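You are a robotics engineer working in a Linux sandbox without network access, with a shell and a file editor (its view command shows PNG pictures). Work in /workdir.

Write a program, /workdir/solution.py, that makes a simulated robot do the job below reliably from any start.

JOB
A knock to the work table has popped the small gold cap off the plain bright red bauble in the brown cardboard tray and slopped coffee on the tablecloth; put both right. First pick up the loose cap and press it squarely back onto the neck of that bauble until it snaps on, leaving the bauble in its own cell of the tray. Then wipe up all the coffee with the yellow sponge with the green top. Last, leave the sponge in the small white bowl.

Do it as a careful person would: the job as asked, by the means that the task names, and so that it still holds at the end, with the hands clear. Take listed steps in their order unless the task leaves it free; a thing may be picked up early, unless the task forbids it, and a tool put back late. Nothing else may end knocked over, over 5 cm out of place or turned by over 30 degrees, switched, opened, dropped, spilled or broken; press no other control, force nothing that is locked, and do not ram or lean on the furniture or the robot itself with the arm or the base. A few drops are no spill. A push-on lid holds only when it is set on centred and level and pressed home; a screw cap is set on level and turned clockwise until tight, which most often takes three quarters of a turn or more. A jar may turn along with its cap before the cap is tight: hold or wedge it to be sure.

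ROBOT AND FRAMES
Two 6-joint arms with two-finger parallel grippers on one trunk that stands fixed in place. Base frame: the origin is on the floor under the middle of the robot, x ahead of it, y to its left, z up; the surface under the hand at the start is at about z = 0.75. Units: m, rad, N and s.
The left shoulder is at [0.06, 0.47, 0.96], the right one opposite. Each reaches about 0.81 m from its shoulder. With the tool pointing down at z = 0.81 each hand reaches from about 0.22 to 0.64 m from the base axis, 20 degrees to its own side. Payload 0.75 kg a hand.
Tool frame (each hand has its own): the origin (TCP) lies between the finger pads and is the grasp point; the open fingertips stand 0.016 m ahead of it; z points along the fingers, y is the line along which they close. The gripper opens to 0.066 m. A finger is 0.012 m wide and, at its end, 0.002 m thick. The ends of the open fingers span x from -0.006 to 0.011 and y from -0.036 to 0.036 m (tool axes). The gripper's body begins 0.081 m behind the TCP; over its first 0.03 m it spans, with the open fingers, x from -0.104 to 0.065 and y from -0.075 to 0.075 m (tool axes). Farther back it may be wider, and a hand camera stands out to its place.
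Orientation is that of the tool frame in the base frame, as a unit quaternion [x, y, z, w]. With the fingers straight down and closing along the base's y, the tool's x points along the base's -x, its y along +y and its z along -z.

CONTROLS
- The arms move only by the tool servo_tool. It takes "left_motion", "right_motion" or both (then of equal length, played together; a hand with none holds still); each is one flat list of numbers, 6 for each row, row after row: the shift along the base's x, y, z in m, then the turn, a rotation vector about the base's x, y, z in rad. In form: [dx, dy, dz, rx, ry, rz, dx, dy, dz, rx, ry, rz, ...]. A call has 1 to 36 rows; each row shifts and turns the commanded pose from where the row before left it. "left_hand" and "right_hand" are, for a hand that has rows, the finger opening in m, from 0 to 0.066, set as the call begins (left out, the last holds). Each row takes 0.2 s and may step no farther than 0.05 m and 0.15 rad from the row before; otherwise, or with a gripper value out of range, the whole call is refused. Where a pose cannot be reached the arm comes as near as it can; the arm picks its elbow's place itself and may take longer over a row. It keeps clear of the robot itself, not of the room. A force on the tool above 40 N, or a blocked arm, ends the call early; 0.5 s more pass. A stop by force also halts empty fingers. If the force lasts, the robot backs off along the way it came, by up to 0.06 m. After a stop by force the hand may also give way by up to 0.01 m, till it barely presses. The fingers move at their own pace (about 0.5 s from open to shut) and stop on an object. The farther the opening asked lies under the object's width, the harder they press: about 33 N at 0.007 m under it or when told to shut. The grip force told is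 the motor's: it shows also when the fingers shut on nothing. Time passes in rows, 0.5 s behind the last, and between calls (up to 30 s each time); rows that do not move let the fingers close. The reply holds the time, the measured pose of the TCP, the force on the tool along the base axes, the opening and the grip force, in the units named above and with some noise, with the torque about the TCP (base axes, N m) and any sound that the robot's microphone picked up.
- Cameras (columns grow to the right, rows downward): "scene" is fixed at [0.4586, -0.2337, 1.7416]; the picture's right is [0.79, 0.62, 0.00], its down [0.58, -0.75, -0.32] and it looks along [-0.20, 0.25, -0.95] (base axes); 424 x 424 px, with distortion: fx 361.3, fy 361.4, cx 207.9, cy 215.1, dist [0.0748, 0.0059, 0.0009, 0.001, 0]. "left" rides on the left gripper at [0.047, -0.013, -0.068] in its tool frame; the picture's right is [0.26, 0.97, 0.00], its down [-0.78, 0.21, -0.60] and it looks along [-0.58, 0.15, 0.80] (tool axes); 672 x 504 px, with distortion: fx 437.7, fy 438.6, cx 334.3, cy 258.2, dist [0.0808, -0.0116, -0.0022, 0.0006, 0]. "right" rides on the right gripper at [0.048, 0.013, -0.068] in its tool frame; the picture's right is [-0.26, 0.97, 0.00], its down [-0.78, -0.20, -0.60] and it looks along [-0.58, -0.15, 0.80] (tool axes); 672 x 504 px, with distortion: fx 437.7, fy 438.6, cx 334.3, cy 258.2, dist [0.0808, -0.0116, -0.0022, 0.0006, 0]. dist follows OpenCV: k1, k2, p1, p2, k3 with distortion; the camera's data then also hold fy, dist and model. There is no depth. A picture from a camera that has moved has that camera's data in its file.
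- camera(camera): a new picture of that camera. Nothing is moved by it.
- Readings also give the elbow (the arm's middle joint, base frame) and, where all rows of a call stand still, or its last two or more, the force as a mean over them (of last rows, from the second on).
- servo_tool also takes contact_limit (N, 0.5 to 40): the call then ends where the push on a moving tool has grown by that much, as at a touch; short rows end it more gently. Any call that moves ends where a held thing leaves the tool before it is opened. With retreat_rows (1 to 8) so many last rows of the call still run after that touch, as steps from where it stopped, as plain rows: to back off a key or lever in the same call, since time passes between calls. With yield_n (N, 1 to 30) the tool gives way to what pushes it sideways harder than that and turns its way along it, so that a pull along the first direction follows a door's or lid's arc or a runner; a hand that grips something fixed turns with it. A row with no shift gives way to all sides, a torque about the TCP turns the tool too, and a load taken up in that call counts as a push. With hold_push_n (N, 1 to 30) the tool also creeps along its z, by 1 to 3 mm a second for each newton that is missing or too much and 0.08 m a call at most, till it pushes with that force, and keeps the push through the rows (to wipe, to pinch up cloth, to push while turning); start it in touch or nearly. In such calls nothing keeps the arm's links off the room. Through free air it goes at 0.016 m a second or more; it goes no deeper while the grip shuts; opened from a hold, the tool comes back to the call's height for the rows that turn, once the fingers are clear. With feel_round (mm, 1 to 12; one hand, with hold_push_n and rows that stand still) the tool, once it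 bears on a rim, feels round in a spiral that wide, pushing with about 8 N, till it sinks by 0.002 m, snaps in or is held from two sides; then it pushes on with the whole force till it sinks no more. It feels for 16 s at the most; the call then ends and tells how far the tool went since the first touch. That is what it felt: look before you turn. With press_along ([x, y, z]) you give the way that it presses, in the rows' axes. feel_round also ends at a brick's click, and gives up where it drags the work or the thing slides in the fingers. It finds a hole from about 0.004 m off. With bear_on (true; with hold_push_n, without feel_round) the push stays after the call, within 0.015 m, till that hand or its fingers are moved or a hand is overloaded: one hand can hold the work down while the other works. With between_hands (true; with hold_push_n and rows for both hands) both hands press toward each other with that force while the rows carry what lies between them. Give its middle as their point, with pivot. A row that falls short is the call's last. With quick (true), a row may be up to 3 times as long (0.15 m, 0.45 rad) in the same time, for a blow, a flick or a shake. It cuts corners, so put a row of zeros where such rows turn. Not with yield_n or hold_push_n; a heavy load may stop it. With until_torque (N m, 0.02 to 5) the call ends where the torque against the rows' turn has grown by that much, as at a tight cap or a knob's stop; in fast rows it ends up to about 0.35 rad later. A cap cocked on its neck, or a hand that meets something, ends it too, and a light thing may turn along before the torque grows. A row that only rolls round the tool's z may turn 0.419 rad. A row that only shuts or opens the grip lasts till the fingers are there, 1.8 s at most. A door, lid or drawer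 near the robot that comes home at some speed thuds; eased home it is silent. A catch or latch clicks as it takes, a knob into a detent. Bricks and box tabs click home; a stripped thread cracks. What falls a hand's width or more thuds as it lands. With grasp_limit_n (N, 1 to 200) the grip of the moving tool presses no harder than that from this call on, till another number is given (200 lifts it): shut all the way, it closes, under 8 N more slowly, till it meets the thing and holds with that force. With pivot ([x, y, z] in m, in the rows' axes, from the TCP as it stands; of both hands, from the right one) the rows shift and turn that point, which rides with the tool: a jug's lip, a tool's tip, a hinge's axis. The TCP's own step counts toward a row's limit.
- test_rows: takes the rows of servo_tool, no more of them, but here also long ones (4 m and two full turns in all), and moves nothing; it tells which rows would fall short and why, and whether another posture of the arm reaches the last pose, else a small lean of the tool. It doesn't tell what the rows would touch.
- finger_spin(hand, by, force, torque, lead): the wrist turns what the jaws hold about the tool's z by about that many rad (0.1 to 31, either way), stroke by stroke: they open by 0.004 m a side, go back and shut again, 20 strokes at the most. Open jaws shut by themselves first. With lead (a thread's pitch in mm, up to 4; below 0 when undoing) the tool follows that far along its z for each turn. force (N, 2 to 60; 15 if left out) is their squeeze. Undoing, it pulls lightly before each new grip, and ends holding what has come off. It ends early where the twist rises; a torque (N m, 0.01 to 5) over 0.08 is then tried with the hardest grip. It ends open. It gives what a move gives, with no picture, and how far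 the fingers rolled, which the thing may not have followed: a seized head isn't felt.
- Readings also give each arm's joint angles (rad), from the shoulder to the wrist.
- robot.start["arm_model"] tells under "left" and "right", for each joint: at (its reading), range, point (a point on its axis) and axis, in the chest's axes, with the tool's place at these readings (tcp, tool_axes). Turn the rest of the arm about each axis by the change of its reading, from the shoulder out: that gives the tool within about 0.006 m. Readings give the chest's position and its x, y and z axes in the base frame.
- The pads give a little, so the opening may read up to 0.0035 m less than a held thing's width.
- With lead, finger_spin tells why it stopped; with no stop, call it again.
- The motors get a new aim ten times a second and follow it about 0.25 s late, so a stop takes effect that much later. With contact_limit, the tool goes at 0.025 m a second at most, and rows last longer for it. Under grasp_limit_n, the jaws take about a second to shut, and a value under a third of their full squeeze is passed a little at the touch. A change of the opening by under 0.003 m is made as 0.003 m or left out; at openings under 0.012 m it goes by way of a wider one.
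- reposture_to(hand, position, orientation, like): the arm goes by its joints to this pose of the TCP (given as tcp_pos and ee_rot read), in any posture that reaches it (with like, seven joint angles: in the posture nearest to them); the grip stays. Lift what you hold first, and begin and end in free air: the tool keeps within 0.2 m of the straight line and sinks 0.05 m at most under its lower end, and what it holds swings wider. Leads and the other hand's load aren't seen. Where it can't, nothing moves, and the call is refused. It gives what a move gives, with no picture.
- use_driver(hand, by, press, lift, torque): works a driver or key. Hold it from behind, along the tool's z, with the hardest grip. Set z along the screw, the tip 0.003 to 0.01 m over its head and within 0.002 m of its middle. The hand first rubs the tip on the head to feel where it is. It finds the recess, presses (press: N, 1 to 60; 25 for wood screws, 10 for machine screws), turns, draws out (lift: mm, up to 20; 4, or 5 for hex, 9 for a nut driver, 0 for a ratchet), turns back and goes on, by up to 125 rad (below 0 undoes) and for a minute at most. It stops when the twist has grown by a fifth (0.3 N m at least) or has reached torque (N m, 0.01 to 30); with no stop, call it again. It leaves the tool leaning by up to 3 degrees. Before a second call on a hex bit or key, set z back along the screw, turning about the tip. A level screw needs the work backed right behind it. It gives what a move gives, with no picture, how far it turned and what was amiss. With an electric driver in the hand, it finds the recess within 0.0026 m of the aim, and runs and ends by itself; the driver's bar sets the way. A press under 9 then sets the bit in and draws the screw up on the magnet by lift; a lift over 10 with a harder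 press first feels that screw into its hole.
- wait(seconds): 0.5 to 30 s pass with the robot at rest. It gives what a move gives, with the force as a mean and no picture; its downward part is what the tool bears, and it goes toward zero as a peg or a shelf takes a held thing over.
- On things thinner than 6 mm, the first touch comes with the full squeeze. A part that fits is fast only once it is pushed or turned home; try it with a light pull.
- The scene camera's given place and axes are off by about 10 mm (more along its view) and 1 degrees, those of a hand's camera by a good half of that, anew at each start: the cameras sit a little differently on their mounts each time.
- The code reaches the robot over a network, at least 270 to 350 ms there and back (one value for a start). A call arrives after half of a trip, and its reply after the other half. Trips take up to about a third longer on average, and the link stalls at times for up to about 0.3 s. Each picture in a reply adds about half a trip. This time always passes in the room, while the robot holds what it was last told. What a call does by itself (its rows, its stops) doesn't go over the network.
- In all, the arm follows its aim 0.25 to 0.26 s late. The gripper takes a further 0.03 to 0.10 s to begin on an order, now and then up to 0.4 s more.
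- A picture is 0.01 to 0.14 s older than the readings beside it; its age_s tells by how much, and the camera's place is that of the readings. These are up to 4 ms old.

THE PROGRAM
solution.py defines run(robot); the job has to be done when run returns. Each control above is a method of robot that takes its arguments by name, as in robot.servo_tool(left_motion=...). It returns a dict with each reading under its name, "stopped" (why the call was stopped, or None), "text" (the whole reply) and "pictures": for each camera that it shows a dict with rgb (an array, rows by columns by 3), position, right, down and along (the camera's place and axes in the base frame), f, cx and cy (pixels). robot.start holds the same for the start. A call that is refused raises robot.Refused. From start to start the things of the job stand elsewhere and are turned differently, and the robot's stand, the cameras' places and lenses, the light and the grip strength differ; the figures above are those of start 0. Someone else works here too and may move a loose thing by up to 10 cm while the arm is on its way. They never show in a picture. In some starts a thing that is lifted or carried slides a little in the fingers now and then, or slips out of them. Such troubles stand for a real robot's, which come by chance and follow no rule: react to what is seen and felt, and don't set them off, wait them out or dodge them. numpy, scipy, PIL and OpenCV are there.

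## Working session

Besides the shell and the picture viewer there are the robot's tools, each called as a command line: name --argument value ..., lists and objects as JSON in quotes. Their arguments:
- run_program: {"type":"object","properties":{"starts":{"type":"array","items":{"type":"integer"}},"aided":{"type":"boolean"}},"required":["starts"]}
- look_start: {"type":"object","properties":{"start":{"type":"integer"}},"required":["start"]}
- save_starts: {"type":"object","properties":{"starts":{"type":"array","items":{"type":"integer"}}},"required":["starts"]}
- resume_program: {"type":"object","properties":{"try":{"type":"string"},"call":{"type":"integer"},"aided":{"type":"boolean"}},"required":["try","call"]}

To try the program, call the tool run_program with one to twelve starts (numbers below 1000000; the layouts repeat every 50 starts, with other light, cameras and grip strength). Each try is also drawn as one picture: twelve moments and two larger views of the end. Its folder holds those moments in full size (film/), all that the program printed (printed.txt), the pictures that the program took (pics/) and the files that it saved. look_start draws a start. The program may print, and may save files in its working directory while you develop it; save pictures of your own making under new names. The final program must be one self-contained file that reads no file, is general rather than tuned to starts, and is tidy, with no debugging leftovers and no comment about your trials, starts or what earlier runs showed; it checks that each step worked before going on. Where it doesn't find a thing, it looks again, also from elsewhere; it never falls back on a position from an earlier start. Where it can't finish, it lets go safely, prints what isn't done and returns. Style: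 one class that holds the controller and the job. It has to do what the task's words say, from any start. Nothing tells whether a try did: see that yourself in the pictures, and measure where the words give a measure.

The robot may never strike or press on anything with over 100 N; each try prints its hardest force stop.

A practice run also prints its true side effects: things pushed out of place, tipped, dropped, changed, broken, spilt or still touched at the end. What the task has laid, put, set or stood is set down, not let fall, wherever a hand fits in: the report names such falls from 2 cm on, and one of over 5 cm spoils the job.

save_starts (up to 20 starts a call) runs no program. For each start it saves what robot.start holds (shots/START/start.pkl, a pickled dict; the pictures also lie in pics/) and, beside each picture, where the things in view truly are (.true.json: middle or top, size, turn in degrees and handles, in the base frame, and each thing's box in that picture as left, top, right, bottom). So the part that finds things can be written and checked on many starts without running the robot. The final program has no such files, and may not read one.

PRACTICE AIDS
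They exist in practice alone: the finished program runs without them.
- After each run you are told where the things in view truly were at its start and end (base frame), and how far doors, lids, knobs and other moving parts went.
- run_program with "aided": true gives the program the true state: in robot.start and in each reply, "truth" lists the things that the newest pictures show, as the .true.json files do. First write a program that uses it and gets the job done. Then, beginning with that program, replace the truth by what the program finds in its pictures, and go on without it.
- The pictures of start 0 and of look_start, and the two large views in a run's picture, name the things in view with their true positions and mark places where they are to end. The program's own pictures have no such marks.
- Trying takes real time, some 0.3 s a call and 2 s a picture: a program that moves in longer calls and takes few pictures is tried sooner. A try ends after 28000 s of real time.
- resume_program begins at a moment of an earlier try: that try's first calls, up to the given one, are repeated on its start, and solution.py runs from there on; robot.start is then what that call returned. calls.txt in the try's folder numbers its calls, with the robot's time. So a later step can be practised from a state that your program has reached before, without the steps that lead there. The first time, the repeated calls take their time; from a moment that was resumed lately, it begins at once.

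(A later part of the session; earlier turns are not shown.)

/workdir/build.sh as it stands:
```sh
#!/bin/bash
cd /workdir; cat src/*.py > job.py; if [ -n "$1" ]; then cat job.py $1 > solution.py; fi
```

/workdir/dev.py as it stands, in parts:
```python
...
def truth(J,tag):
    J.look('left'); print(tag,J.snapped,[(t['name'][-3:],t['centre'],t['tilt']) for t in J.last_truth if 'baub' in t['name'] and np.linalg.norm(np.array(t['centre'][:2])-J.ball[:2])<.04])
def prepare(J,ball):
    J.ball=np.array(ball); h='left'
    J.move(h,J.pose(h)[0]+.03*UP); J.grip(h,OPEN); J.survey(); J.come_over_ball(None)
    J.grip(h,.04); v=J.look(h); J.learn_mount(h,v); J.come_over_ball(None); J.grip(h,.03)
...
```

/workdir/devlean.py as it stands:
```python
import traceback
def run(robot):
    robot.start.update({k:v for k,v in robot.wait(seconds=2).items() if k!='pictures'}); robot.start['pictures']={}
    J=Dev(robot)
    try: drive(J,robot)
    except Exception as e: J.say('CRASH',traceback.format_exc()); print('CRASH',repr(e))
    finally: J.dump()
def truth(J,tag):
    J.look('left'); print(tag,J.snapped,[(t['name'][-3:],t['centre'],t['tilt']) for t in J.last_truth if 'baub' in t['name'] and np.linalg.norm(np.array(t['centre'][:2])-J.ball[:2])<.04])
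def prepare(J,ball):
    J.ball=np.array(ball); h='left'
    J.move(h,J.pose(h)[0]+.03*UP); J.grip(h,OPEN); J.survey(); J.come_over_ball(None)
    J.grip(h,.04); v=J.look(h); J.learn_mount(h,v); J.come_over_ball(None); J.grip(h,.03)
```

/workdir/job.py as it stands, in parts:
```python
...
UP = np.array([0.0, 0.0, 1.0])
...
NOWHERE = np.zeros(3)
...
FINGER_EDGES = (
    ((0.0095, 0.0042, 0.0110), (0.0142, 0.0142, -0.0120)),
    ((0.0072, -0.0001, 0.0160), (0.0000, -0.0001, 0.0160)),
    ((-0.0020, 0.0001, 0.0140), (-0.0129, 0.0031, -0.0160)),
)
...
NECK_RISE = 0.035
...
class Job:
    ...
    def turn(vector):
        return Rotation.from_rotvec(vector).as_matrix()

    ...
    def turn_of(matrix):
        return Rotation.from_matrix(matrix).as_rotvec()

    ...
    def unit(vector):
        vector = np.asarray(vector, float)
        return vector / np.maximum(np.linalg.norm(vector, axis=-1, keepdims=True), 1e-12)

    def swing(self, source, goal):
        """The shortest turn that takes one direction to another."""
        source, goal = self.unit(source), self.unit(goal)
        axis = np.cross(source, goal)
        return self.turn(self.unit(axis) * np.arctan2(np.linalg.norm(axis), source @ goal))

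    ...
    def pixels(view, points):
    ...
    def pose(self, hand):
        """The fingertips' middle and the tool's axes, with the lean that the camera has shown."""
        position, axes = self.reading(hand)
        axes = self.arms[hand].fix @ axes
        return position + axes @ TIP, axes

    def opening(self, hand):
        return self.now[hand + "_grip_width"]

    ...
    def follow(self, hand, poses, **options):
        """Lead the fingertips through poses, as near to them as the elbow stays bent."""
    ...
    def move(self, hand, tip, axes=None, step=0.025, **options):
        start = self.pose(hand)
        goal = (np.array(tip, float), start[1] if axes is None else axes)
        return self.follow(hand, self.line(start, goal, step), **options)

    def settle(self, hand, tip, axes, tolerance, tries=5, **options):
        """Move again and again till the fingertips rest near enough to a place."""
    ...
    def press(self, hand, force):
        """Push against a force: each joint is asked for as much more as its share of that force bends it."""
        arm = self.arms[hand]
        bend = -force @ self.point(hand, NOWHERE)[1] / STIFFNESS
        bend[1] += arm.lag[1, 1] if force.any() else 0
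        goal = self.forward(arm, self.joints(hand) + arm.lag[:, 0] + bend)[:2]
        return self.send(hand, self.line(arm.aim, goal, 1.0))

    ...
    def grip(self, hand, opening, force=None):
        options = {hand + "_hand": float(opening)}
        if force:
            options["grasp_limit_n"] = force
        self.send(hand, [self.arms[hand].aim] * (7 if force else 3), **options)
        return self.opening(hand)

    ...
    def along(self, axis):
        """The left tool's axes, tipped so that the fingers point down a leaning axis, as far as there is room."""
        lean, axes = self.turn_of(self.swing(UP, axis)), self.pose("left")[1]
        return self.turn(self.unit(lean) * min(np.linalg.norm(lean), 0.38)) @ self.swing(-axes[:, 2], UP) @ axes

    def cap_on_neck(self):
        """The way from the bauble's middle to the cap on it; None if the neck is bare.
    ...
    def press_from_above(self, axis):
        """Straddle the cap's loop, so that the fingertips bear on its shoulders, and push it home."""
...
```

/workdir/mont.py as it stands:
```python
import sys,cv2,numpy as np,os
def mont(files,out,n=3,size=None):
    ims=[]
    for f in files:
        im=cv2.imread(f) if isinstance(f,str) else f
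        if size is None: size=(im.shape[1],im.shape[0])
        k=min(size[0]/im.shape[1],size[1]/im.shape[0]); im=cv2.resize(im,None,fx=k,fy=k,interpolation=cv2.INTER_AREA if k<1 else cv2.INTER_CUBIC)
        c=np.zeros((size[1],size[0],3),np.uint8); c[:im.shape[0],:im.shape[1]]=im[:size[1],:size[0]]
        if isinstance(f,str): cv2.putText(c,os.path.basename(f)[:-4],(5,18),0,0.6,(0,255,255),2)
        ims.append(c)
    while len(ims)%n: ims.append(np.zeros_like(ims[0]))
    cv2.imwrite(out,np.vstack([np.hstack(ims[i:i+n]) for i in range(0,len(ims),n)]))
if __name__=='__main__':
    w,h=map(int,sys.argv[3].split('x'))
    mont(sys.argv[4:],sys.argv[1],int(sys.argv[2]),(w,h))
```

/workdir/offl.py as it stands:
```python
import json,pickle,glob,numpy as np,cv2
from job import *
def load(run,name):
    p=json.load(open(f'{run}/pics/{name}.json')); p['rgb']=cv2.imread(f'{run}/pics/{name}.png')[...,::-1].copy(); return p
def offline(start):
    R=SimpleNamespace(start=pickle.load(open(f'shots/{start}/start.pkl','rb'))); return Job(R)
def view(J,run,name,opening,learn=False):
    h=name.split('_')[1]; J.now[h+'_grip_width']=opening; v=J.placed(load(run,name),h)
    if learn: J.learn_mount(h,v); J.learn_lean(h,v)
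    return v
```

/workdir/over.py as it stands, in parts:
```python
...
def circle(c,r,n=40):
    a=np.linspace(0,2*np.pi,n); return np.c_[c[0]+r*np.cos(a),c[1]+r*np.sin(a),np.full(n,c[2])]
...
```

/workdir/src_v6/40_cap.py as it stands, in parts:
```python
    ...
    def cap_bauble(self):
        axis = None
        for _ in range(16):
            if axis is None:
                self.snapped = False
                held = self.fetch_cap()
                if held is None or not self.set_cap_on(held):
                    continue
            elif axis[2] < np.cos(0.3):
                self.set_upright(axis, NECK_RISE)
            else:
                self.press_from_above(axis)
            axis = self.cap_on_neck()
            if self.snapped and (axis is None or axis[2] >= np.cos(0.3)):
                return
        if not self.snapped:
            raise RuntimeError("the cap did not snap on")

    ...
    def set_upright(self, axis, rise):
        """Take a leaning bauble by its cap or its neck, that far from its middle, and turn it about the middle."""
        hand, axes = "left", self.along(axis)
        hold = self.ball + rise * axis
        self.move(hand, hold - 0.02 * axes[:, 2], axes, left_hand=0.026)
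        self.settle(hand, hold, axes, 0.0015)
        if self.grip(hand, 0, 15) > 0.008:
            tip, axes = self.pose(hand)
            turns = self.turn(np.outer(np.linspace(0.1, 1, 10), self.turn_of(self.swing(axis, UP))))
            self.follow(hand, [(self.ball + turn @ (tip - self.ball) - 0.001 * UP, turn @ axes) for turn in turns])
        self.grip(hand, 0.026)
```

resume_program --try "090_start386" --call 66 --aided true

```text
start 386: the program ran to its end; ended at 225 s after 50 calls; force stops 0; side effects: sponge was laid on the spill, not wiped over it; picture: runs/095_start386/film.png
truly, at the start (base frame, m): plain bauble middle [0.324, 0.278, 0.786], turned -90.0 degrees; sponge middle [0.254, -0.352, 0.766]; weighing bowl middle [0.393, -0.268, 0.774], turned -142.0 degrees; bauble cap middle [0.324, 0.134, 0.823], turned -90.0 degrees; bauble cap middle [0.324, 0.206, 0.823], turned -90.0 degrees; bauble cap middle [0.396, 0.134, 0.823], turned -90.0 degrees; bauble cap middle [0.324, 0.062, 0.823], turned -90.0 degrees; bauble cap middle [0.396, 0.206, 0.823], turned -90.0 degrees; plain bauble middle [0.324, 0.134, 0.786], turned -90.0 degrees; plain bauble middle [0.324, 0.206, 0.786], turned -90.0 degrees; plain bauble middle [0.396, 0.134, 0.786], turned -90.0 degrees; plain bauble middle [0.324, 0.062, 0.786], turned -90.0 degrees; bauble cap middle [0.396, 0.278, 0.823], turned -90.0 degrees; plain bauble middle [0.396, 0.206, 0.786], turned -90.0 degrees; bauble tray middle [0.36, 0.17, 0.764], turned -90.0 degrees; plain bauble middle [0.396, 0.278, 0.786], turned -90.0 degrees
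truly, at the end (base frame, m): plain bauble middle [0.331, 0.281, 0.786], turned -81.0 degrees; sponge middle [0.254, -0.352, 0.766]; weighing bowl middle [0.393, -0.268, 0.774], turned -142.0 degrees; bauble cap middle [0.324, 0.277, 0.822], turned -69.0 degrees; bauble cap middle [0.324, 0.206, 0.823], turned -90.0 degrees; bauble cap middle [0.396, 0.278, 0.823], turned -90.0 degrees; plain bauble middle [0.324, 0.206, 0.786], turned -90.0 degrees; bauble cap middle [0.396, 0.206, 0.823], turned -90.0 degrees; plain bauble middle [0.396, 0.278, 0.786], turned -90.0 degrees; plain bauble middle [0.396, 0.206, 0.786], turned -90.0 degrees; bauble cap middle [0.324, 0.134, 0.823], turned -90.0 degrees; bauble tray middle [0.36, 0.17, 0.764], turned -90.0 degrees; plain bauble middle [0.324, 0.134, 0.786], turned -90.0 degrees; bauble cap middle [0.396, 0.134, 0.823], turned -90.0 degrees; plain bauble middle [0.396, 0.134, 0.786], turned -90.0 degrees; clear acrylic blank middle [0.495, 0.235, 0.751], turned -90.0 degrees
truly, parts that move: kitchen scale tare button slides from 0 (shut) to 2 (open) mm: -0 at the start, -0 to -0 on the way, -0 at the end; engraver switch slides from 0 (shut) to 14 (open) mm: 0 at the start, 0 to 0 on the way, 0 at the end; cash box lid turns from 0 (shut) to 105 (open) degrees: -0 at the start, -0 to -0 on the way, -0 at the end; heat press lid turns from 0 (shut) to 65 (open) degrees: 65 at the start, 65 to 65 on the way, 65 at the end; turntable switch slides from 0 (shut) to 14 (open) mm: 0 at the start, 0 to 0 on the way, 0 at the end; cash box key turns from 0 (shut) to 90 (open) degrees: 0 at the start, 0 to 0 on the way, 0 at the end
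axis 15.0 False [('ble', [0.331, 0.281, 0.786], 15), ('cap', [0.321, 0.278, 0.823], 15)]
axis 16.0 True [('ble', [0.331, 0.281, 0.786], 13), ('cap', [0.324, 0.277, 0.822], 13)]
```

```bash
cd /workdir && ls runs | tail -3 && diff -r src src_v6 && echo "src = v6"
grep -n "press_from_above" -A26 runs/095_start386/log.txt | cut -c1-150 | head -40
cat > devlean_b.py <<'E'
def drive(J,robot):
    prepare(J,[.331,.281,.784]); hand='left'
    for i in range(3):
        axis=J.cap_on_neck(); truth(J,'axis %s'%(None if axis is None else np.round(np.degrees(np.arccos(axis[2])))))
        if axis is None or J.snapped: break
        if i: J.press_from_above(axis); continue
        axis=J.unit(axis+[-.04,0,0])
        axes=J.along(axis); hold=J.ball+NECK_RISE*axis
        J.move(hand,hold-0.02*axes[:,2],axes,left_hand=0.026); J.settle(hand,hold,axes,0.0015)
        J.grip(hand,0,15); truth(J,' gripped')
        tip,axes=J.pose(hand)
        turns=J.turn(np.outer(np.linspace(0.1,1,10),J.turn_of(J.swing(axis,UP))))
        J.follow(hand,[(J.ball+t@(tip-J.ball)-0.001*UP,t@axes) for t in turns]); truth(J,' turned')
        J.press(hand,NOWHERE); truth(J,' relaxed')
        J.grip(hand,0,3); truth(J,' eased %.1f %.1f'%(J.opening(hand)*1e3,J.now['left_grip_force']))
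        J.grip(hand,J.opening(hand)+.003); truth(J,' ajar')
        J.grip(hand,0.026); truth(J,' open')
E
cat devbase.py devlean.py devlean_b.py > dev.py; ./build.sh dev.py
```

```text
093_start386
094_start386
095_start386
src = v6
37:t181 > press_from_above ([-243.3  -79.1  966.7])
38-t185    . l [310.3 277.3 839.7] F [-1.3  2.3 -2. ] w 23.8 g 0 q [ 45   1 133 -17  37 -31]  
39-t187    . l [317.3 276.9 826.9] F [-3.1  5.2 -4.8] w 23.8 g 0 q [ 44   4 133 -18  35 -30]  
40-t189    . l [317.  274.8 827. ] F [-2.1  4.  -3.7] w 23.8 g 0 q [ 45   4 133 -18  35 -30]  
41-t191    . l [316.9 274.8 827.4] F [-1.   1.2 -0.7] w 23.8 g 0 q [ 45   4 133 -19  35 -30]  
42-t193    . l [316.9 274.2 827.7] F [-2.2  5.1 -3.4] w 23.8 g 0 q [ 45   4 133 -19  35 -30]  
43-t195    . l [317.  274.  827.9] F [-0.6  1.6 -2.1] w 23.8 g 0 q [ 45   4 133 -19  35 -30]  
44-t197    . l [316.7 275.2 828.3] F [-3.7  5.2 -4.1] w 23.8 g 0 q [ 45   4 132 -19  35 -29]  
45-t199    . l [316.8 274.  829.1] F [ 1.3  1.  -1.5] w 23.8 g 0 q [ 45   4 132 -19  35 -28]  
46-t201    . l [317.9 274.6 829.2] F [ 1.8  0.3 -1. ] w 23.8 g 0 q [ 45   4 132 -20  35 -27]  
47-t204    . l [316.8 276.2 824.4] F [-3.7  5.1 -5.1] w 23.8 g 0 q [ 45   5 132 -21  36 -26]  
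48-t205    . l [317.2 275.7 824.4] F [ 1.5 -2.7 -2.9] w 7.7 g 0 q [ 45   5 132 -20  35 -26]  
49-t207    . l [317.3 275.9 822.5] F [-2.8  3.4  6.4] w 7.7 g 0 q [ 45   6 132 -21  35 -26]  
50-t207 > press (left [-1121.2  -364.6  7912.6])
51-t208    . l [316.9 276.2 820.8] F [-3.7  0.8  9.6] w 7.7 g 0 q [ 45   6 132 -21  35 -26] heard: snap 
52-t208 !! heard: snap
53-t208 press True
54-t208 > press (left [0. 0. 0.])
55-t209    . l [317.4 276.1 821.1] F [-1.9  2.4 -2.4] w 7.5 g 0 q [ 46   6 132 -21  35 -25]  
56-t209 press True
57-t212    . l [318.8 274.3 824.4] F [-2.8  1.7 -4.1] w 7.7 g 0 q [ 46   5 132 -21  35 -25]  
58-t214    . l [318.9 274.1 824.6] F [-3.4  2.1 -3.1] w 23.5 g 0 q [ 46   5 132 -21  35 -25]  
59-t216    . l [327.6 279.1 865.5] F [-4.5  4.  -3.3] w 23.5 g 0 q [ 34   3 122   4  52 -56]  
60-t218    . l [326.6 278.4 877.7] F [-0.4 -0.2 -0.5] w 23.5 g 0 q [ 34   2 121   4  54 -59]  
61-t218   look 10 left [('plain ba', [0.331, 0.281, 0.786], 13, -81.0), ('sponge', [0.254, -0.352, 0.766], None, None), ('bauble c', [0.324, 0.277, 0.
62-t218 find_vertical {up=[  5.4  15.2 999.9] doubt=0.006196}
63-t221    . l [324.6 280.  854.9] F [-0.2 -0.5  0.3] w 23.5 g 0 q [ 34   5 123   6  50 -60]  
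```

resume_program --try "090_start386" --call 66 --aided true

```text
start 386: the program ran to its end; ended at 243 s after 64 calls; force stops 0; side effects: sponge was laid on the spill, not wiped over it; picture: runs/096_start386/film.png
truly, at the start (base frame, m): plain bauble middle [0.324, 0.278, 0.786], turned -90.0 degrees; sponge middle [0.254, -0.352, 0.766]; weighing bowl middle [0.393, -0.268, 0.774], turned -142.0 degrees; bauble cap middle [0.324, 0.134, 0.823], turned -90.0 degrees; bauble cap middle [0.324, 0.206, 0.823], turned -90.0 degrees; bauble cap middle [0.396, 0.134, 0.823], turned -90.0 degrees; bauble cap middle [0.324, 0.062, 0.823], turned -90.0 degrees; bauble cap middle [0.396, 0.206, 0.823], turned -90.0 degrees; plain bauble middle [0.324, 0.134, 0.786], turned -90.0 degrees; plain bauble middle [0.324, 0.206, 0.786], turned -90.0 degrees; plain bauble middle [0.396, 0.134, 0.786], turned -90.0 degrees; plain bauble middle [0.324, 0.062, 0.786], turned -90.0 degrees; bauble cap middle [0.396, 0.278, 0.823], turned -90.0 degrees; plain bauble middle [0.396, 0.206, 0.786], turned -90.0 degrees; bauble tray middle [0.36, 0.17, 0.764], turned -90.0 degrees; plain bauble middle [0.396, 0.278, 0.786], turned -90.0 degrees
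truly, at the end (base frame, m): plain bauble middle [0.332, 0.282, 0.786], turned -81.0 degrees; sponge middle [0.254, -0.352, 0.766]; weighing bowl middle [0.393, -0.268, 0.774], turned -142.0 degrees; bauble cap middle [0.329, 0.28, 0.823], turned -67.0 degrees; bauble cap middle [0.396, 0.278, 0.823], turned -90.0 degrees; bauble cap middle [0.324, 0.206, 0.823], turned -90.0 degrees; plain bauble middle [0.397, 0.278, 0.786], turned -90.0 degrees; bauble cap middle [0.396, 0.206, 0.823], turned -90.0 degrees; plain bauble middle [0.324, 0.206, 0.786], turned -90.0 degrees; plain bauble middle [0.396, 0.206, 0.786], turned -90.0 degrees; bauble cap middle [0.324, 0.134, 0.823], turned -90.0 degrees; bauble tray middle [0.36, 0.17, 0.764], turned -90.0 degrees; bauble cap middle [0.396, 0.134, 0.823], turned -90.0 degrees; plain bauble middle [0.324, 0.134, 0.786], turned -90.0 degrees; plain bauble middle [0.396, 0.134, 0.786], turned -90.0 degrees; clear acrylic blank middle [0.495, 0.235, 0.751], turned -90.0 degrees
truly, parts that move: engraver switch slides from 0 (shut) to 14 (open) mm: 0 at the start, 0 to 0 on the way, 0 at the end; cash box key turns from 0 (shut) to 90 (open) degrees: 0 at the start, 0 to 0 on the way, 0 at the end
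axis 18.0 False [('ble', [0.331, 0.281, 0.786], 15), ('cap', [0.321, 0.278, 0.823], 15)]
 gripped False [('ble', [0.331, 0.281, 0.786], 15), ('cap', [0.321, 0.278, 0.823], 15)]
 turned False [('ble', [0.332, 0.283, 0.786], 5), ('cap', [0.33, 0.281, 0.824], 4)]
 relaxed False [('ble', [0.332, 0.283, 0.786], 4), ('cap', [0.33, 0.281, 0.825], 4)]
 eased 15.6 4.8 False [('ble', [0.332, 0.283, 0.786], 4), ('cap', [0.33, 0.281, 0.825], 3)]
 ajar False [('ble', [0.332, 0.283, 0.786], 4), ('cap', [0.329, 0.281, 0.824], 4)]
 open False [('ble', [0.332, 0.283, 0.786], 4), ('cap', [0.329, 0.281, 0.824], 4)]
axis 5.0 False [('ble', [0.332, 0.283, 0.786], 4), ('cap', [0.329, 0.281, 0.824], 4)]
axis 5.0 True [('ble', [0.332, 0.282, 0.786], 5), ('cap', [0.329, 0.28, 0.823], 5)]
```

```bash
cd /workdir && python3 - <<'E'
p='src/40_cap.py'; s=open(p).read()
s=s.replace('''            elif axis[2] < np.cos(0.3):
                self.set_upright(axis, NECK_RISE)''','''            elif self.snapped or axis[2] < np.cos(0.42):
                self.set_upright(axis, NECK_RISE)''')
s=s.replace('''        """Take a leaning bauble by its cap or its neck, that far from its middle, and turn it about the middle."""
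''','''        """Take a leaning bauble by its cap or its neck, that far from its middle, and turn it about the middle.

        The hand then eases off in stages, for a sudden release can flick a loose cap away.
        """
''')
s=s.replace('''for turn in turns])
        self.grip(hand, 0.026)
''','''for turn in turns])
            self.press(hand, NOWHERE)
            self.grip(hand, self.grip(hand, 0, 3) + 0.003)
        self.grip(hand, 0.026, 15)
''')
open(p,'w').write(s)
E
diff -r src_v6 src
cat > devlean_c.py <<'E'
def drive(J,robot):
    J.move('left',J.pose('left')[0]+.03*UP); J.cap_bauble(); truth(J,'end')
E
cat devbase.py devlean.py devlean_c.py > dev.py; ./build.sh dev.py; ls runs/053_start309
```

```text
diff -r src_v6/40_cap.py src/40_cap.py
11c11
<             elif axis[2] < np.cos(0.3):
---
>             elif self.snapped or axis[2] < np.cos(0.42):
265c265,268
<         """Take a leaning bauble by its cap or its neck, that far from its middle, and turn it about the middle."""
---
>         """Take a leaning bauble by its cap or its neck, that far from its middle, and turn it about the middle.
> 
>         The hand then eases off in stages, for a sudden release can flick a loose cap away.
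>         """
274c277,279
<         self.grip(hand, 0.026)
---
>             self.press(hand, NOWHERE)
>             self.grip(hand, self.grip(hand, 0, 3) + 0.003)
>         self.grip(hand, 0.026, 15)
calls.txt
film.png
log.txt
printed.txt
solution.py
```

resume_program --try "090_start386" --call 81 --aided true

```text
start 386: the program ran to its end; ended at 467 s after 151 calls; force stops 0; side effects: sponge was laid on the spill, not wiped over it; picture: runs/097_start386/film.png
truly, at the start (base frame, m): plain bauble middle [0.324, 0.278, 0.786], turned -90.0 degrees; sponge middle [0.254, -0.352, 0.766]; weighing bowl middle [0.393, -0.268, 0.774], turned -142.0 degrees; bauble cap middle [0.324, 0.134, 0.823], turned -90.0 degrees; bauble cap middle [0.324, 0.206, 0.823], turned -90.0 degrees; bauble cap middle [0.396, 0.134, 0.823], turned -90.0 degrees; bauble cap middle [0.324, 0.062, 0.823], turned -90.0 degrees; bauble cap middle [0.396, 0.206, 0.823], turned -90.0 degrees; plain bauble middle [0.324, 0.134, 0.786], turned -90.0 degrees; plain bauble middle [0.324, 0.206, 0.786], turned -90.0 degrees; plain bauble middle [0.396, 0.134, 0.786], turned -90.0 degrees; plain bauble middle [0.324, 0.062, 0.786], turned -90.0 degrees; bauble cap middle [0.396, 0.278, 0.823], turned -90.0 degrees; plain bauble middle [0.396, 0.206, 0.786], turned -90.0 degrees; bauble tray middle [0.36, 0.17, 0.764], turned -90.0 degrees; plain bauble middle [0.396, 0.278, 0.786], turned -90.0 degrees
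truly, at the end (base frame, m): plain bauble middle [0.331, 0.28, 0.786], turned -81.0 degrees; sponge middle [0.254, -0.352, 0.766]; weighing bowl middle [0.393, -0.268, 0.774], turned -142.0 degrees; bauble cap middle [0.33, 0.278, 0.823], turned -68.0 degrees; bauble cap middle [0.397, 0.279, 0.823], turned -90.0 degrees; bauble cap middle [0.325, 0.207, 0.823], turned -90.0 degrees; bauble cap middle [0.397, 0.207, 0.823], turned -90.0 degrees; plain bauble middle [0.397, 0.279, 0.786], turned -90.0 degrees; plain bauble middle [0.325, 0.207, 0.786], turned -90.0 degrees; plain bauble middle [0.397, 0.207, 0.786], turned -90.0 degrees; bauble cap middle [0.324, 0.135, 0.823], turned -90.0 degrees; bauble tray middle [0.361, 0.171, 0.764], turned -90.0 degrees; bauble cap middle [0.396, 0.135, 0.823], turned -90.0 degrees; plain bauble middle [0.325, 0.135, 0.786], turned -90.0 degrees; plain bauble middle [0.397, 0.135, 0.786], turned -90.0 degrees; clear acrylic blank middle [0.495, 0.235, 0.751], turned -90.0 degrees
truly, parts that move: engraver switch slides from 0 (shut) to 14 (open) mm: 0 at the start, 0 to 0 on the way, 0 at the end; cash box key turns from 0 (shut) to 90 (open) degrees: 0 at the start, 0 to 0 on the way, 0 at the end; cash box lid turns from 0 (shut) to 105 (open) degrees: -0 at the start, -0 to -0 on the way, -0 at the end
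end True [('ble', [0.331, 0.28, 0.786], 3), ('cap', [0.33, 0.278, 0.823], 3)]
```

resume_program --try "053_start309" --call 114 --aided true

```text
refused: try: one of 090_start390, 090_start382, 090_start393, 090_start387, 090_start386, 091_start386, 092_start386, 093_start386, 094_start386, 095_start386, 096_start386, 097_start386
```

```bash
cd /workdir && grep -n "set_upright\|find_neck\|TOUCH\|!!\|cap_on_neck\|> set_down\|press_from" runs/097_start386/log.txt | cut -c1-140; n=$(grep -n "> set_upright" runs/097_start386/log.txt | head -1 | cut -d: -f1); sed -n "$((n-3)),$((n+45))p" runs/097_start386/log.txt | cut -c1-130
```

```text
19:t188 find_neck {axis=[-62.  117.2 991.2] share=0.5694}
20:t188 > set_upright ([-62.  117.2 991.2] 0.0325)
28:t203 find_neck {axis=[-61.8 112.5 991.7] share=0.5139}
29:t203 > set_upright ([-61.8 112.5 991.7] 0.0325)
37:t218 find_neck {axis=[-59.9 114.2 991.6] share=0.5694}
38:t218 > set_upright ([-59.9 114.2 991.6] 0.0325)
47:t236 find_neck {axis=[-60.2 112.8 991.8] share=0.5278}
48:t236 > set_upright ([-60.2 112.8 991.8] 0.0325)
84:t287 find_neck {axis=[-79.1  46.2 995.8] share=0.5417}
96:t304 TOUCH False off [ 0.9  0.3 -0.4] aim [-3.9  1.8 34.9] held [-0.9 -0.   0.4] F [-7.9  5.3 10.7]
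100:t309 find_neck {axis=[-74.7  44.5 996.2] share=0.5278}
102:t309 > set_down (left [234.1 285.4 786.8])
126:t336 find_neck {axis=[-47.9 109.4 992.8] share=0.6389}
127:t336 > set_upright ([-47.9 109.4 992.8] 0.0325)
141:t360 find_neck {axis=[ 20.4  -6.4 999.8] share=0.7083}
169:t394 find_neck {axis=[ 26.3  -5.1 999.6] share=0.7778}
177:t403 TOUCH False off [-0.5 -0.7 -0.2] aim [-0.2  0.1 35. ] held [-0.5  0.   1.3] F [-4.5  2.8 10.9]
181:t408 find_neck {axis=[ 22.6 -24.8 999.4] share=0.75}
194:t428 TOUCH False off [-0.3 -0.7 -0.3] aim [ 0.1 -0.7 35. ] held [-0.5  0.   1.3] F [-6.5  3.6 11.5]
198:t433 find_neck {axis=[ 18.6 -40.7 999. ] share=0.7639}
210:t450 TOUCH True off [-1.3 -0.2 -3.5] aim [-0.4 -1.2 35. ] held [-0.5  0.   1.3] F [-3.7  2.6  5.4]
216:t453 !! heard: snap
229:t466 cap_on_neck [-34.  -46.  998.4]
t188    . l [329.9 275.7 875.3] F [ 4.6 -3.  -1.8] w 66.0 g 0 q [ 31   3 121   8  54  27]  
t188   look 3 left [('plain ba', [0.332, 0.283, 0.786], 7, -81.0), ('sponge', [0.254, -0.352, 0.766], None, None), ('bauble c', [0
t188 find_neck {axis=[-62.  117.2 991.2] share=0.5694}
t188 > set_upright ([-62.  117.2 991.2] 0.0325)
t191    . l [322.1 281.6 854.2] F [ 1.1  0.2 -3.5] w 26.2 g 0 q [ 29   0 130  16  41  19]  
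t193    . l [321.8 280.4 835.1] F [-6.5  1.9 -3.4] w 26.2 g 0 q [ 29   3 131  17  38  17]  
t195    . l [323.6 278.  834.4] F [ 5.1 -3.8 -1.1] w 26.2 g 0 q [ 29   4 131  18  37  16]  
t198    . l [324.1 279.  834.3] F [ 1.7 -1.  -5. ] w 0.0 g 19 q [ 29   4 131  17  37  17]  
t201    . l [323.9 278.5 834.5] F [ 2.2 -2.5 -3.7] w 26.0 g 0 q [ 29   4 131  17  37  17]  
t203    . l [329.8 273.4 870.9] F [-1.3  1.1 -3.1] w 26.0 g 0 q [ 32   4 121   9  53  26]  
t203   look 4 left [('plain ba', [0.332, 0.283, 0.786], 7, -81.0), ('sponge', [0.254, -0.352, 0.766], None, None), ('bauble c', [0
t203 find_neck {axis=[-61.8 112.5 991.7] share=0.5139}
t203 > set_upright ([-61.8 112.5 991.7] 0.0325)
t206    . l [322.4 281.4 854.1] F [ 2.1 -1.1 -1.4] w 26.0 g 0 q [ 29   0 130  16  41  18]  
t208    . l [322.1 280.6 834.6] F [-6.5  2.3 -3.5] w 26.0 g 0 q [ 29   4 131  17  37  16]  
t210    . l [322.6 278.9 833.5] F [ 0.4 -1.2 -1.9] w 26.0 g 0 q [ 29   4 131  17  38  16]  
t214    . l [323.  278.9 833.9] F [-5.2  1.  -2.8] w 0.0 g 6 q [ 29   4 131  18  38  16]  
t216    . l [323.8 278.8 834. ] F [ 3.8 -0.5 -0.2] w 26.0 g 0 q [ 29   4 131  17  37  16]  
t218    . l [329.9 273.3 886. ] F [ 0.2  0.1 -1.4] w 26.0 g 0 q [ 31   2 119   9  56  26]  
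t218   look 5 left [('plain ba', [0.332, 0.283, 0.786], 7, -81.0), ('sponge', [0.254, -0.352, 0.766], None, None), ('bauble c', [0
t218 find_neck {axis=[-59.9 114.2 991.6] share=0.5694}
t218 > set_upright ([-59.9 114.2 991.6] 0.0325)
t221    . l [323.2 282.  855.5] F [-1.2  1.4 -3.8] w 26.0 g 0 q [ 29   1 130  16  42  18]  
t224    . l [321.  278.  834.5] F [-2.   0.  -0.4] w 26.0 g 0 q [ 29   4 131  17  37  16]  
t226    . l [323.  280.  831.9] F [ 1.2  0.9 -2.5] w 26.0 g 0 q [ 29   4 131  17  38  16]  
t228    . l [323.  278.5 835.1] F [ 0.5  0.4 -2.4] w 26.0 g 0 q [ 29   4 131  17  37  16]  
t231    . l [323.1 278.1 835.3] F [-1.6 -0.6 -1. ] w 0.0 g 20 q [ 29   4 131  18  37  15]  
t233    . l [323.1 278.6 835.3] F [ 1.   0.2 -2.2] w 26.0 g 0 q [ 29   4 131  17  37  16]  
t236    . l [329.8 273.5 875.1] F [-2.1  1.6 -2.8] w 26.0 g 0 q [ 31   3 120   9  54  25]  
t236   look 6 left [('plain ba', [0.332, 0.283, 0.786], 7, -81.0), ('sponge', [0.254, -0.352, 0.766], None, None), ('bauble c', [0
t236 find_neck {axis=[-60.2 112.8 991.8] share=0.5278}
t236 > set_upright ([-60.2 112.8 991.8] 0.0325)
t239    . l [323.1 281.3 855.3] F [ 1.2 -1.4 -0.4] w 26.0 g 0 q [ 29   1 130  15  42  18]  
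t241    . l [321.8 279.1 834.6] F [ 2.5 -2.1 -2.3] w 26.0 g 0 q [ 29   4 131  17  37  16]  
t244    . l [322.2 280.1 834.4] F [ 1.7 -0.3 -1.8] w 0.0 g 14 q [ 29   4 131  17  37  16]  
t247    . l [322.  279.5 834.5] F [ 2.4 -2.4 -1. ] w 26.0 g 0 q [ 29   4 131  17  37  16]  
t247 > take_cap (left)
t248    . l [322.5 280.3 834.7] F [-1.6  1.5 -1.8] w 66.0 g 0 q [ 29   4 131  17  37  16]  
t248 > locate (left spot_cap cap None)
t253    . l [ 254.   492.9 1031.5] F [-0.2  0.8 -0.7] w 66.0 g 0 q [-15 -30 121   8  91 -17]  
t253   look 7 scene 
t253 spot_bowl ({centre=[ 407.4 -266.9  799. ] way=[   0. 1000.    0.] length=0.006 width=0.006 score=0.9539})
t253 spot_cap ({centre=[325.5 349.8 755. ] way=[   0. 1000.    0.] length=0.018 width=0.0165 score=0.1865})
t258    . l [299.9 354.3 899.1] F [ 3.9 -0.2 -1.2] w 66.0 g 0 q [ 21 -10 130   8  59  17]  
t258   look 8 left [('plain ba', [0.332, 0.283, 0.786], 7, -81.0), ('sponge', [0.254, -0.352, 0.766], None, None), ('bauble c', [0
t258 find_vertical {up=[-35.6 -67.7 997.1] doubt=0.004487}
t258 spot_cap ({centre=[305.4 353.1 755. ] way=[ 894.4 -447.2    0. ] length=0.01827 width=0.0176 score=0.2347})
t258 locate (view {centre=[305.4 353.1 755. ] way=[ 894.4 -447.2    0. ] length=0.01827 width=0.0176 score=0.2347})
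t258 cap_on_cloth [305.9 352.9 750. ]
```

```bash
cd /workdir && sed -n 1,19p runs/097_start386/log.txt | cut -c1-200; sed -n 112,134p runs/097_start386/log.txt | cut -c1-150; grep -n "def find_ball" -A48 src/30_close.py | cut -d- -f2- ; grep -n "def learn_mount" -A45 src/20_calib.py | cut -d- -f2-
```

```text
t169    . l [332.6 282.  891.8] F [ 4.9 -3.1  0.2] w 26.2 g 0 q [ 32   1 120   6  57 -61]  
t171    . l [332.8 281.5 891.8] F [ 4.8 -1.5  0.7] w 66.0 g 0 q [ 32   1 120   6  57 -61]  
t171 > locate (left spot_bauble red bauble None)
t176    . l [ 250.9  497.5 1033.4] F [-3.2 -1.5 -3.8] w 66.0 g 0 q [ -7 -31 121  -1  90  -7]  
t176   look 0 scene 
t176 spot_bowl ({centre=[ 407.4 -267.   799. ] way=[1000.    0.    0.] length=0.0075 width=0.006 score=0.9624})
t176 spot_bauble ({centre=[346. 279. 784.] way=[ 707.1 -707.1    0. ] length=0.05433 width=0.0515 score=0.8028})
t182    . l [322.6 283.7 898.2] F [-2.3  0.4 -2.3] w 66.0 g 0 q [ 35   1 117   0  63  36]  
t182   look 1 left [('sponge', [0.254, -0.352, 0.766], None, None), ('bauble c', [0.308, 0.356, 0.759], 0, -65.0)]
t182 find_vertical {up=[ 19.7 125.4 991.9] doubt=0.004709}
t182 spot_bauble ({centre=[329.2 272.3 784. ] way=[ 242.5 -970.1    0. ] length=0.05924 width=0.05681 score=0.8501})
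t182 locate (view {centre=[329.2 272.3 784. ] way=[ 242.5 -970.1    0. ] length=0.05924 width=0.05681 score=0.8501})
t185    . l [330.8 274.3 874.1] F [-0.9  0.  -0.6] w 66.0 g 0 q [ 32   3 121   8  53  28]  
t185   look 2 left [('plain ba', [0.332, 0.283, 0.786], 7, -81.0), ('sponge', [0.254, -0.352, 0.766], None, None), ('bauble c', [0.308, 0.356, 0.759], 0, -65.0)]
t185 find_vertical {up=[  -5.6   -2.3 1000. ] doubt=0.005196}
t185 > right_bare_neck ()
t188    . l [329.9 275.7 875.3] F [ 4.6 -3.  -1.8] w 66.0 g 0 q [ 31   3 121   8  54  27]  
t188   look 3 left [('plain ba', [0.332, 0.283, 0.786], 7, -81.0), ('sponge', [0.254, -0.352, 0.766], None, None), ('bauble c', [0.308, 0.356, 0.759], 0, -65.0)]
t188 find_neck {axis=[-62.  117.2 991.2] share=0.5694}
t324 set_cap_on False
t326    . l [366.8 412.4 810.8] F [-6.9 -0.8 -2.5] w 65.8 g 0 q [  6  10 127  11  44  -2]  
t326 > locate (left spot_bauble red bauble [334.1 285.4 786.8])
t330    . l [311.4 284.1 899.1] F [-0.9  1.1 -1.1] w 65.8 g 0 q [ 32  -3 122   8  58  27]  
t330   look 14 left [('plain ba', [0.332, 0.283, 0.786], 7, -81.0), ('sponge', [0.254, -0.352, 0.766], None, None), ('bauble c', [0.363, 0.413, 0.759]
t330 find_vertical {up=[-14.  -64.7 997.8] doubt=0.006878}
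t330 spot_bauble ({centre=[333. 278. 784.] way=[1000.    0.    0.] length=0.056 width=0.054 score=0.8962})
t330 locate (view {centre=[333. 278. 784.] way=[1000.    0.    0.] length=0.056 width=0.054 score=0.8962})
t333    . l [331.8 279.8 867.8] F [ 2.4 -0.2 -1.3] w 65.8 g 0 q [ 33   5 120   4  55  31]  
t333   look 15 left [('plain ba', [0.332, 0.283, 0.786], 7, -81.0), ('sponge', [0.254, -0.352, 0.766], None, None), ('bauble c', [0.363, 0.413, 0.759]
t333 find_vertical {up=[-15.6  -2.7 999.9] doubt=0.005357}
t333 > right_bare_neck ()
t336    . l [334.9 277.  861.7] F [-0.1 -0.1 -1.8] w 65.8 g 0 q [ 33   5 121   3  52  31]  
t336   look 16 left [('plain ba', [0.332, 0.283, 0.786], 7, -81.0), ('sponge', [0.254, -0.352, 0.766], None, None), ('bauble c', [0.363, 0.413, 0.759]
t336 find_neck {axis=[-47.9 109.4 992.8] share=0.6389}
t336 > set_upright ([-47.9 109.4 992.8] 0.0325)
t339    . l [327.7 285.3 840.3] F [ 1.2 -2.  -1.3] w 25.7 g 0 q [ 31   3 129   9  39  24]  
t341    . l [327.5 283.5 818.8] F [-3.8  1.  -3.2] w 25.7 g 0 q [ 31   7 130  10  35  23]  
t343    . l [327.1 283.1 817.7] F [-5.5  3.7 -3.1] w 25.7 g 0 q [ 31   7 130  10  35  23]  
t346    . l [327.4 282.2 818.2] F [-4.1  1.   0.4] w 12.1 g 12 q [ 31   7 130  11  35  23]  
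t350    . l [327.9 277.1 817.6] F [ 0.9 -0.5 -0.4] w 12.1 g 13 q [ 34  10 124   4  43  31]  
t350 > press (left [0. 0. 0.])
t351    . l [327.8 276.7 817.6] F [-1.6  0.1 -0.4] w 12.1 g 13 q [ 34  10 124   4  43  30]  
18:    def find_ball(self, view, guess, leeway, hidden):
        """The middle of the red bauble: roughly from its red, then from its pale outline."""
        red, green, blue = self.colours(view, 0.8)
        redness = (red - green) / (red + green + 0.06)
        centre = guess
        if leeway:
            blobs = self.blobs((redness > 0.25) & (blue > 0.6 * green) & ~hidden, 400, 7)
            ways = [self.unit(self.rays(view, blob[::7]).mean(0)) for blob in blobs]
            centres = [view.eye + np.linalg.norm(guess - view.eye) * way for way in ways]
            centre = next((place for place in centres if np.linalg.norm(place - guess) < leeway + 0.02), None)
            if centre is None:
                return None
        free = 1.0 - cv2.dilate(hidden.astype(np.uint8), np.ones((7, 7), np.uint8))

        def visible(spots):
            return (self.sample(free, spots) == 1) & self.in_picture(view, spots, 4)

        def fit(spots, start):
            rays = self.rays(view, spots)
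            return least_squares(
                lambda point: (np.linalg.norm(np.cross(rays, point - view.eye), axis=1) - BALL_RADIUS) / 0.00015,
                start, loss="cauchy", x_scale=0.001)

        shade = -np.log((red + green) / 2 + 0.08)
        tint = gaussian_filter(np.clip(redness, 0.1, 0.35), 1.5)
        for step, count, gap in ((3.0, 60, 3.5), (1.0, 120, 1.5))[0 if leeway else 1:]:
            outline = self.ball_outline(view, centre, count)
            normals = self.outward(outline)
            shifts = step * (np.indices((19, 19, 11)).reshape(3, -1).T - [9, 9, 5])
            spots = outline + normals * (shifts[:, :2] @ normals.T + shifts[:, 2:])[..., None]
            rise = self.sample(shade, spots + gap * normals) - self.sample(shade, spots - gap * normals)
            inner = spots - 0.12 * (outline - outline.mean(0))
            fading = self.sample(tint, inner) - self.sample(tint, spots + gap * normals)
            spots = spots[((np.clip(rise, -0.1, 0.25) + 0.6 * fading) * visible(spots)).sum(1).argmax()]
            centre = fit(spots, centre).x
        for reach in (2.0, 1.5):
            outline = self.ball_outline(view, centre, 180)
            spots, steep = self.seek_edges(shade, outline, self.outward(outline), reach)
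            keep = visible(spots) & (steep > 0.025)
            if keep.sum() < 40:
                return None
            result = fit(spots[keep], centre)
            centre = result.x
        share = np.sum(np.abs(result.fun) < 2) / len(outline)
        return SimpleNamespace(centre=centre, share=share) if share > 0.25 else None

    def find_neck(self, view, ball, hidden):
        """The way that the open neck points from the bauble's middle.

55:    def learn_mount(self, hand, view):
        """Refine the camera's place on its hand with one more picture of the empty fingers."""
        arm = self.arms[hand]
        if len(arm.mount_views) < 3 and not arm.laden:
            arm.mount_views.append(view)
            axes, eye, share = self.fit_mount(arm.mount_views, *arm.given_mount)
            if share > 0.3:
                arm.mount = (axes, eye)
            else:
                arm.mount_views.pop()
            self.relocate(view, hand)

    def learn_lean(self, hand, view):
        """Correct the tool's read orientation by the upright and level edges in a picture."""
        vertical = self.find_vertical(view)
        if vertical and vertical.doubt < 0.015:
            self.arms[hand].fix = self.swing(vertical.up, UP) @ self.arms[hand].fix
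            self.relocate(view, hand)

    def finger_mask(self, view, margin=4):
        """The pixels that the hand's own fingers may hide."""
        mask = np.zeros(view.rgb.shape[:2], np.uint8)
        corners = []
        for (start, end) in (FINGER_EDGES[0], FINGER_EDGES[2]):
            start, end = np.array(start), np.array(end)
            corners += [start + (end - start) * (z - start[2]) / (end[2] - start[2]) for z in (TIP[2], -0.045)]
        corners += [corners[0] * [1, 0, 1], corners[1] * [1, 0.2, 1], corners[3] + [0, 0.03, 0]]
        corners = np.array(corners)
        corners = np.linspace(corners[:, None], corners[None], 12).reshape(-1, 3)
        for side in (-1, 1):
            points = (corners + [0, view.opening / 2, 0]) * [1, side, 1]
            spots = self.pixels(view, view.tcp + points @ view.tool.T)
            cv2.fillConvexPoly(mask, cv2.convexHull(np.round(spots).astype(np.int32)), 1)
        return cv2.dilate(mask, np.ones((2 * margin + 1,) * 2, np.uint8)) > 0

    def find_vertical(self, view):
        """The true upward direction in the view's frame, from the edges of box-shaped things."""
        grey = cv2.undistort(cv2.cvtColor(view.rgb, cv2.COLOR_RGB2GRAY), view.lens, view.dist)
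        clear = cv2.undistort(np.uint8(~self.finger_mask(view)), view.lens, view.dist)
        clear = cv2.erode(clear, np.ones((9, 9), np.uint8), borderValue=0) * 1.0
        grey = (255 * np.sqrt(cv2.GaussianBlur(grey, (0, 0), 0.6) / 255.0)).astype(np.uint8)
        lines = cv2.createLineSegmentDetector().detect(grey)[0]
        if lines is None:
            return None
        ends = lines.reshape(-1, 2, 2).astype(float)
        length = np.linalg.norm(ends[:, 1] - ends[:, 0], axis=1)
```

```bash
cd /workdir && cat > t_mnt.py <<'E'
import sys
from offl import *
np.set_printoptions(precision=1,suppress=True,linewidth=200)
J=offline(36); V=pickle.load(open(sys.argv[1]+'/views.pkl','rb'))
ref=[v for c,t,v in V if c=='left'][-1]; R=ref.tool.T@ref.axes
for i,(c,t,v) in enumerate(V[:int(sys.argv[2])]):
    if c!='left': continue
    print(i,'t%.0f'%t,'eye',v.tool.T@(v.eye-v.tcp)*1e3,'rot',J.turn_of(v.tool.T@v.axes@R.T)*1e3,'fix',J.turn_of(v.tool@v.read_tool.T)*1e3,'w %.0f'%(v.opening*1e3))
E
python3 t_mnt.py runs/097_start386 17; python3 t_mnt.py runs/095_start386 9; sed -n 1,54p src/20_calib.py; python3 - <<'E'
import pickle,cv2,numpy as np,sys
sys.path.insert(0,'/workdir')
from mont import mont
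from offl import *
J=offline(36)
V=pickle.load(open('/workdir/runs/097_start386/views.pkl','rb')); ims=[]
for i in (1,2,3,16):
    v=V[i][2]; im=v.rgb[...,::-1].copy()
    for side in(-1,1):
        for a,b in FINGER_EDGES:
            P=(np.linspace(a,b,25)+[0,v.opening/2,0])*[1,side,1]
            for p in J.pixels(v,v.tcp+P@v.tool.T): cv2.circle(im,tuple(np.int32(p+.5).tolist()),1,(0,255,255),-1)
    cv2.putText(im,str(i),(4,16),0,.6,(255,0,255),2); ims.append(im)
mont(ims,'/workdir/tmp/a.png',2,(672,504))
E
```

```text
1 t182 eye [ 52.   -4.5 -74.6] rot [63.2 17.4 36.6] fix [125.7 -19.7  -0. ] w 66
2 t185 eye [ 52.   -4.5 -74.6] rot [63.2 17.4 36.6] fix [123.4 -14.2  -0.3] w 66
3 t188 eye [ 52.   -4.5 -74.6] rot [63.2 17.4 36.6] fix [123.4 -14.2  -0.3] w 66
4 t203 eye [ 52.   -4.5 -74.6] rot [63.2 17.4 36.6] fix [123.4 -14.2  -0.3] w 26
5 t218 eye [ 52.   -4.5 -74.6] rot [63.2 17.4 36.6] fix [123.4 -14.2  -0.3] w 26
6 t236 eye [ 52.   -4.5 -74.6] rot [63.2 17.4 36.6] fix [123.4 -14.2  -0.3] w 26
8 t258 eye [ 45.8  -6.  -58.9] rot [-2.5  0.8 -2.8] fix [55.6 21.4 -2. ] w 66
9 t262 eye [ 45.9  -5.8 -58.9] rot [-0.9  0.1 -0.3] fix [55.6 21.4 -2. ] w 39
10 t273 eye [ 45.9  -5.8 -58.9] rot [-0.9  0.1 -0.3] fix [55.6 21.4 -2. ] w 39
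11 t287 eye [ 45.9  -5.8 -58.9] rot [-0.9  0.1 -0.3] fix [123.4 -14.2  -0.3] w 15
12 t290 eye [ 45.9  -5.8 -58.9] rot [-0.9  0.1 -0.3] fix [123.4 -14.2  -0.3] w 15
13 t309 eye [ 45.9  -5.8 -58.9] rot [-0.9  0.1 -0.3] fix [123.4 -14.2  -0.3] w 15
14 t330 eye [ 45.9  -5.8 -58.9] rot [-0.9  0.2 -0.3] fix [58.7 -0.2 -0.7] w 66
15 t333 eye [ 45.9  -5.8 -58.9] rot [-0.9  0.2 -0.3] fix [55.9 15.4 -1.2] w 66
16 t336 eye [ 45.9  -5.8 -58.9] rot [-0.9  0.2 -0.3] fix [55.9 15.4 -1.2] w 66
1 t152 eye [ 45.8  -6.  -59. ] rot [-1.4  0.6 -3.2] fix [60.6 -6.5 -0. ] w 66
2 t156 eye [ 45.8  -6.  -59. ] rot [-1.4  0.6 -3.2] fix [59.3 -6.4  0. ] w 66
3 t158 eye [ 45.9  -5.6 -58.8] rot [ 0.2 -0.   0.4] fix [59.3 -6.4  0. ] w 40
4 t162 eye [ 45.9  -5.6 -58.8] rot [-0. -0.  0.] fix [59.9  7.4 -0.4] w 40
5 t165 eye [ 45.9  -5.6 -58.8] rot [-0. -0.  0.] fix [60.4 22.3 -0.9] w 40
6 t175 eye [ 45.9  -5.6 -58.8] rot [-0. -0.  0.] fix [74.3  1.3 -0.1] w 30
7 t178 eye [ 45.9  -5.6 -58.8] rot [-0. -0.  0.] fix [74.3  1.3 -0.1] w 30
8 t181 eye [ 45.9  -5.6 -58.8] rot [ 0. -0.  0.] fix [74.3  1.3 -0.1] w 30
    # --------------------------------------------------------- calibration

    def finger_edges(self, opening, count=16):
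        """Points on the fingers' outlines in the tool frame, and the way that each edge runs."""
        points, ways = [], []
        for side in (-1, 1):
            for (start, end), sense in zip(FINGER_EDGES, (-1, 1, 1)):
                edge = (np.linspace(start, end, count) + [0, opening / 2, 0]) * [1, side, 1]
                points.append(edge)
                ways.append(np.tile(self.unit(edge[-1] - edge[0]) * sense * side, (count, 1)))
        return np.vstack(points), np.vstack(ways)

    def fit_mount(self, views, axes, eye):
        """The place of a hand camera in its tool frame, from the dark fingers in its pictures."""
        greys = [gaussian_filter(view.rgb.mean(2), 0.7) for view in views]
        edges = [self.finger_edges(view.opening) for view in views]

        def camera(error):
            return SimpleNamespace(lens=views[0].lens, dist=views[0].dist,
                                   axes=self.turn(error[:3]) @ axes, eye=eye + error[3:])

        def outline(error, points, ways):
            spots = self.pixels(camera(error), points)
            along = self.unit(self.pixels(camera(error), points + 1e-4 * ways) - spots)
            return spots, along[:, ::-1] * [-1, 1]

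        error = np.zeros(6)
        for step, span, gap in ((0.0015, 13, 5.0), (0.0005, 4, 2.5)):
            shifts = error[3:] + step * (np.indices((2 * span + 1,) * 3).reshape(3, -1).T - span)
            score = -np.sum((shifts / 0.006) ** 2, axis=1) * 0.002
            for grey, (points, ways) in zip(greys, edges):
                shade = gaussian_filter(np.log(np.clip(grey, 45, 110)), gap / 2)
                normals = outline(error, points[::3], ways[::3])[1]
                spots = self.pixels(camera(np.zeros(6)), points[::3] - shifts[:, None])
                rise = self.sample(shade, spots + gap * normals) - self.sample(shade, spots - gap * normals)
                score += rise.mean(1) / len(views)
            error[3:] = shifts[score.argmax()]
        for reach in (5, 3, 2):
            found = []
            for grey, (points, ways) in zip(greys, edges):
                spots, normals = outline(error, points, ways)
                spots, steep = self.seek_edges(grey, spots, normals, reach)
                keep = steep > 8
                found.append((points[keep], spots[keep], normals[keep]))
            points, spots, normals = (np.vstack(part) for part in zip(*found))

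            def misfit(guess):
                off = np.sum((self.pixels(camera(guess), points) - spots) * normals, axis=1)
                return np.r_[off, guess[:3] * 40, guess[3:] * 20]

            error = least_squares(misfit, error, loss="soft_l1", f_scale=0.3, x_scale=0.005).x
        share = np.sum(np.abs(misfit(error)[:-6]) < 0.7) / sum(len(edge[0]) for edge in edges)
        return camera(error).axes, camera(error).eye, share
```

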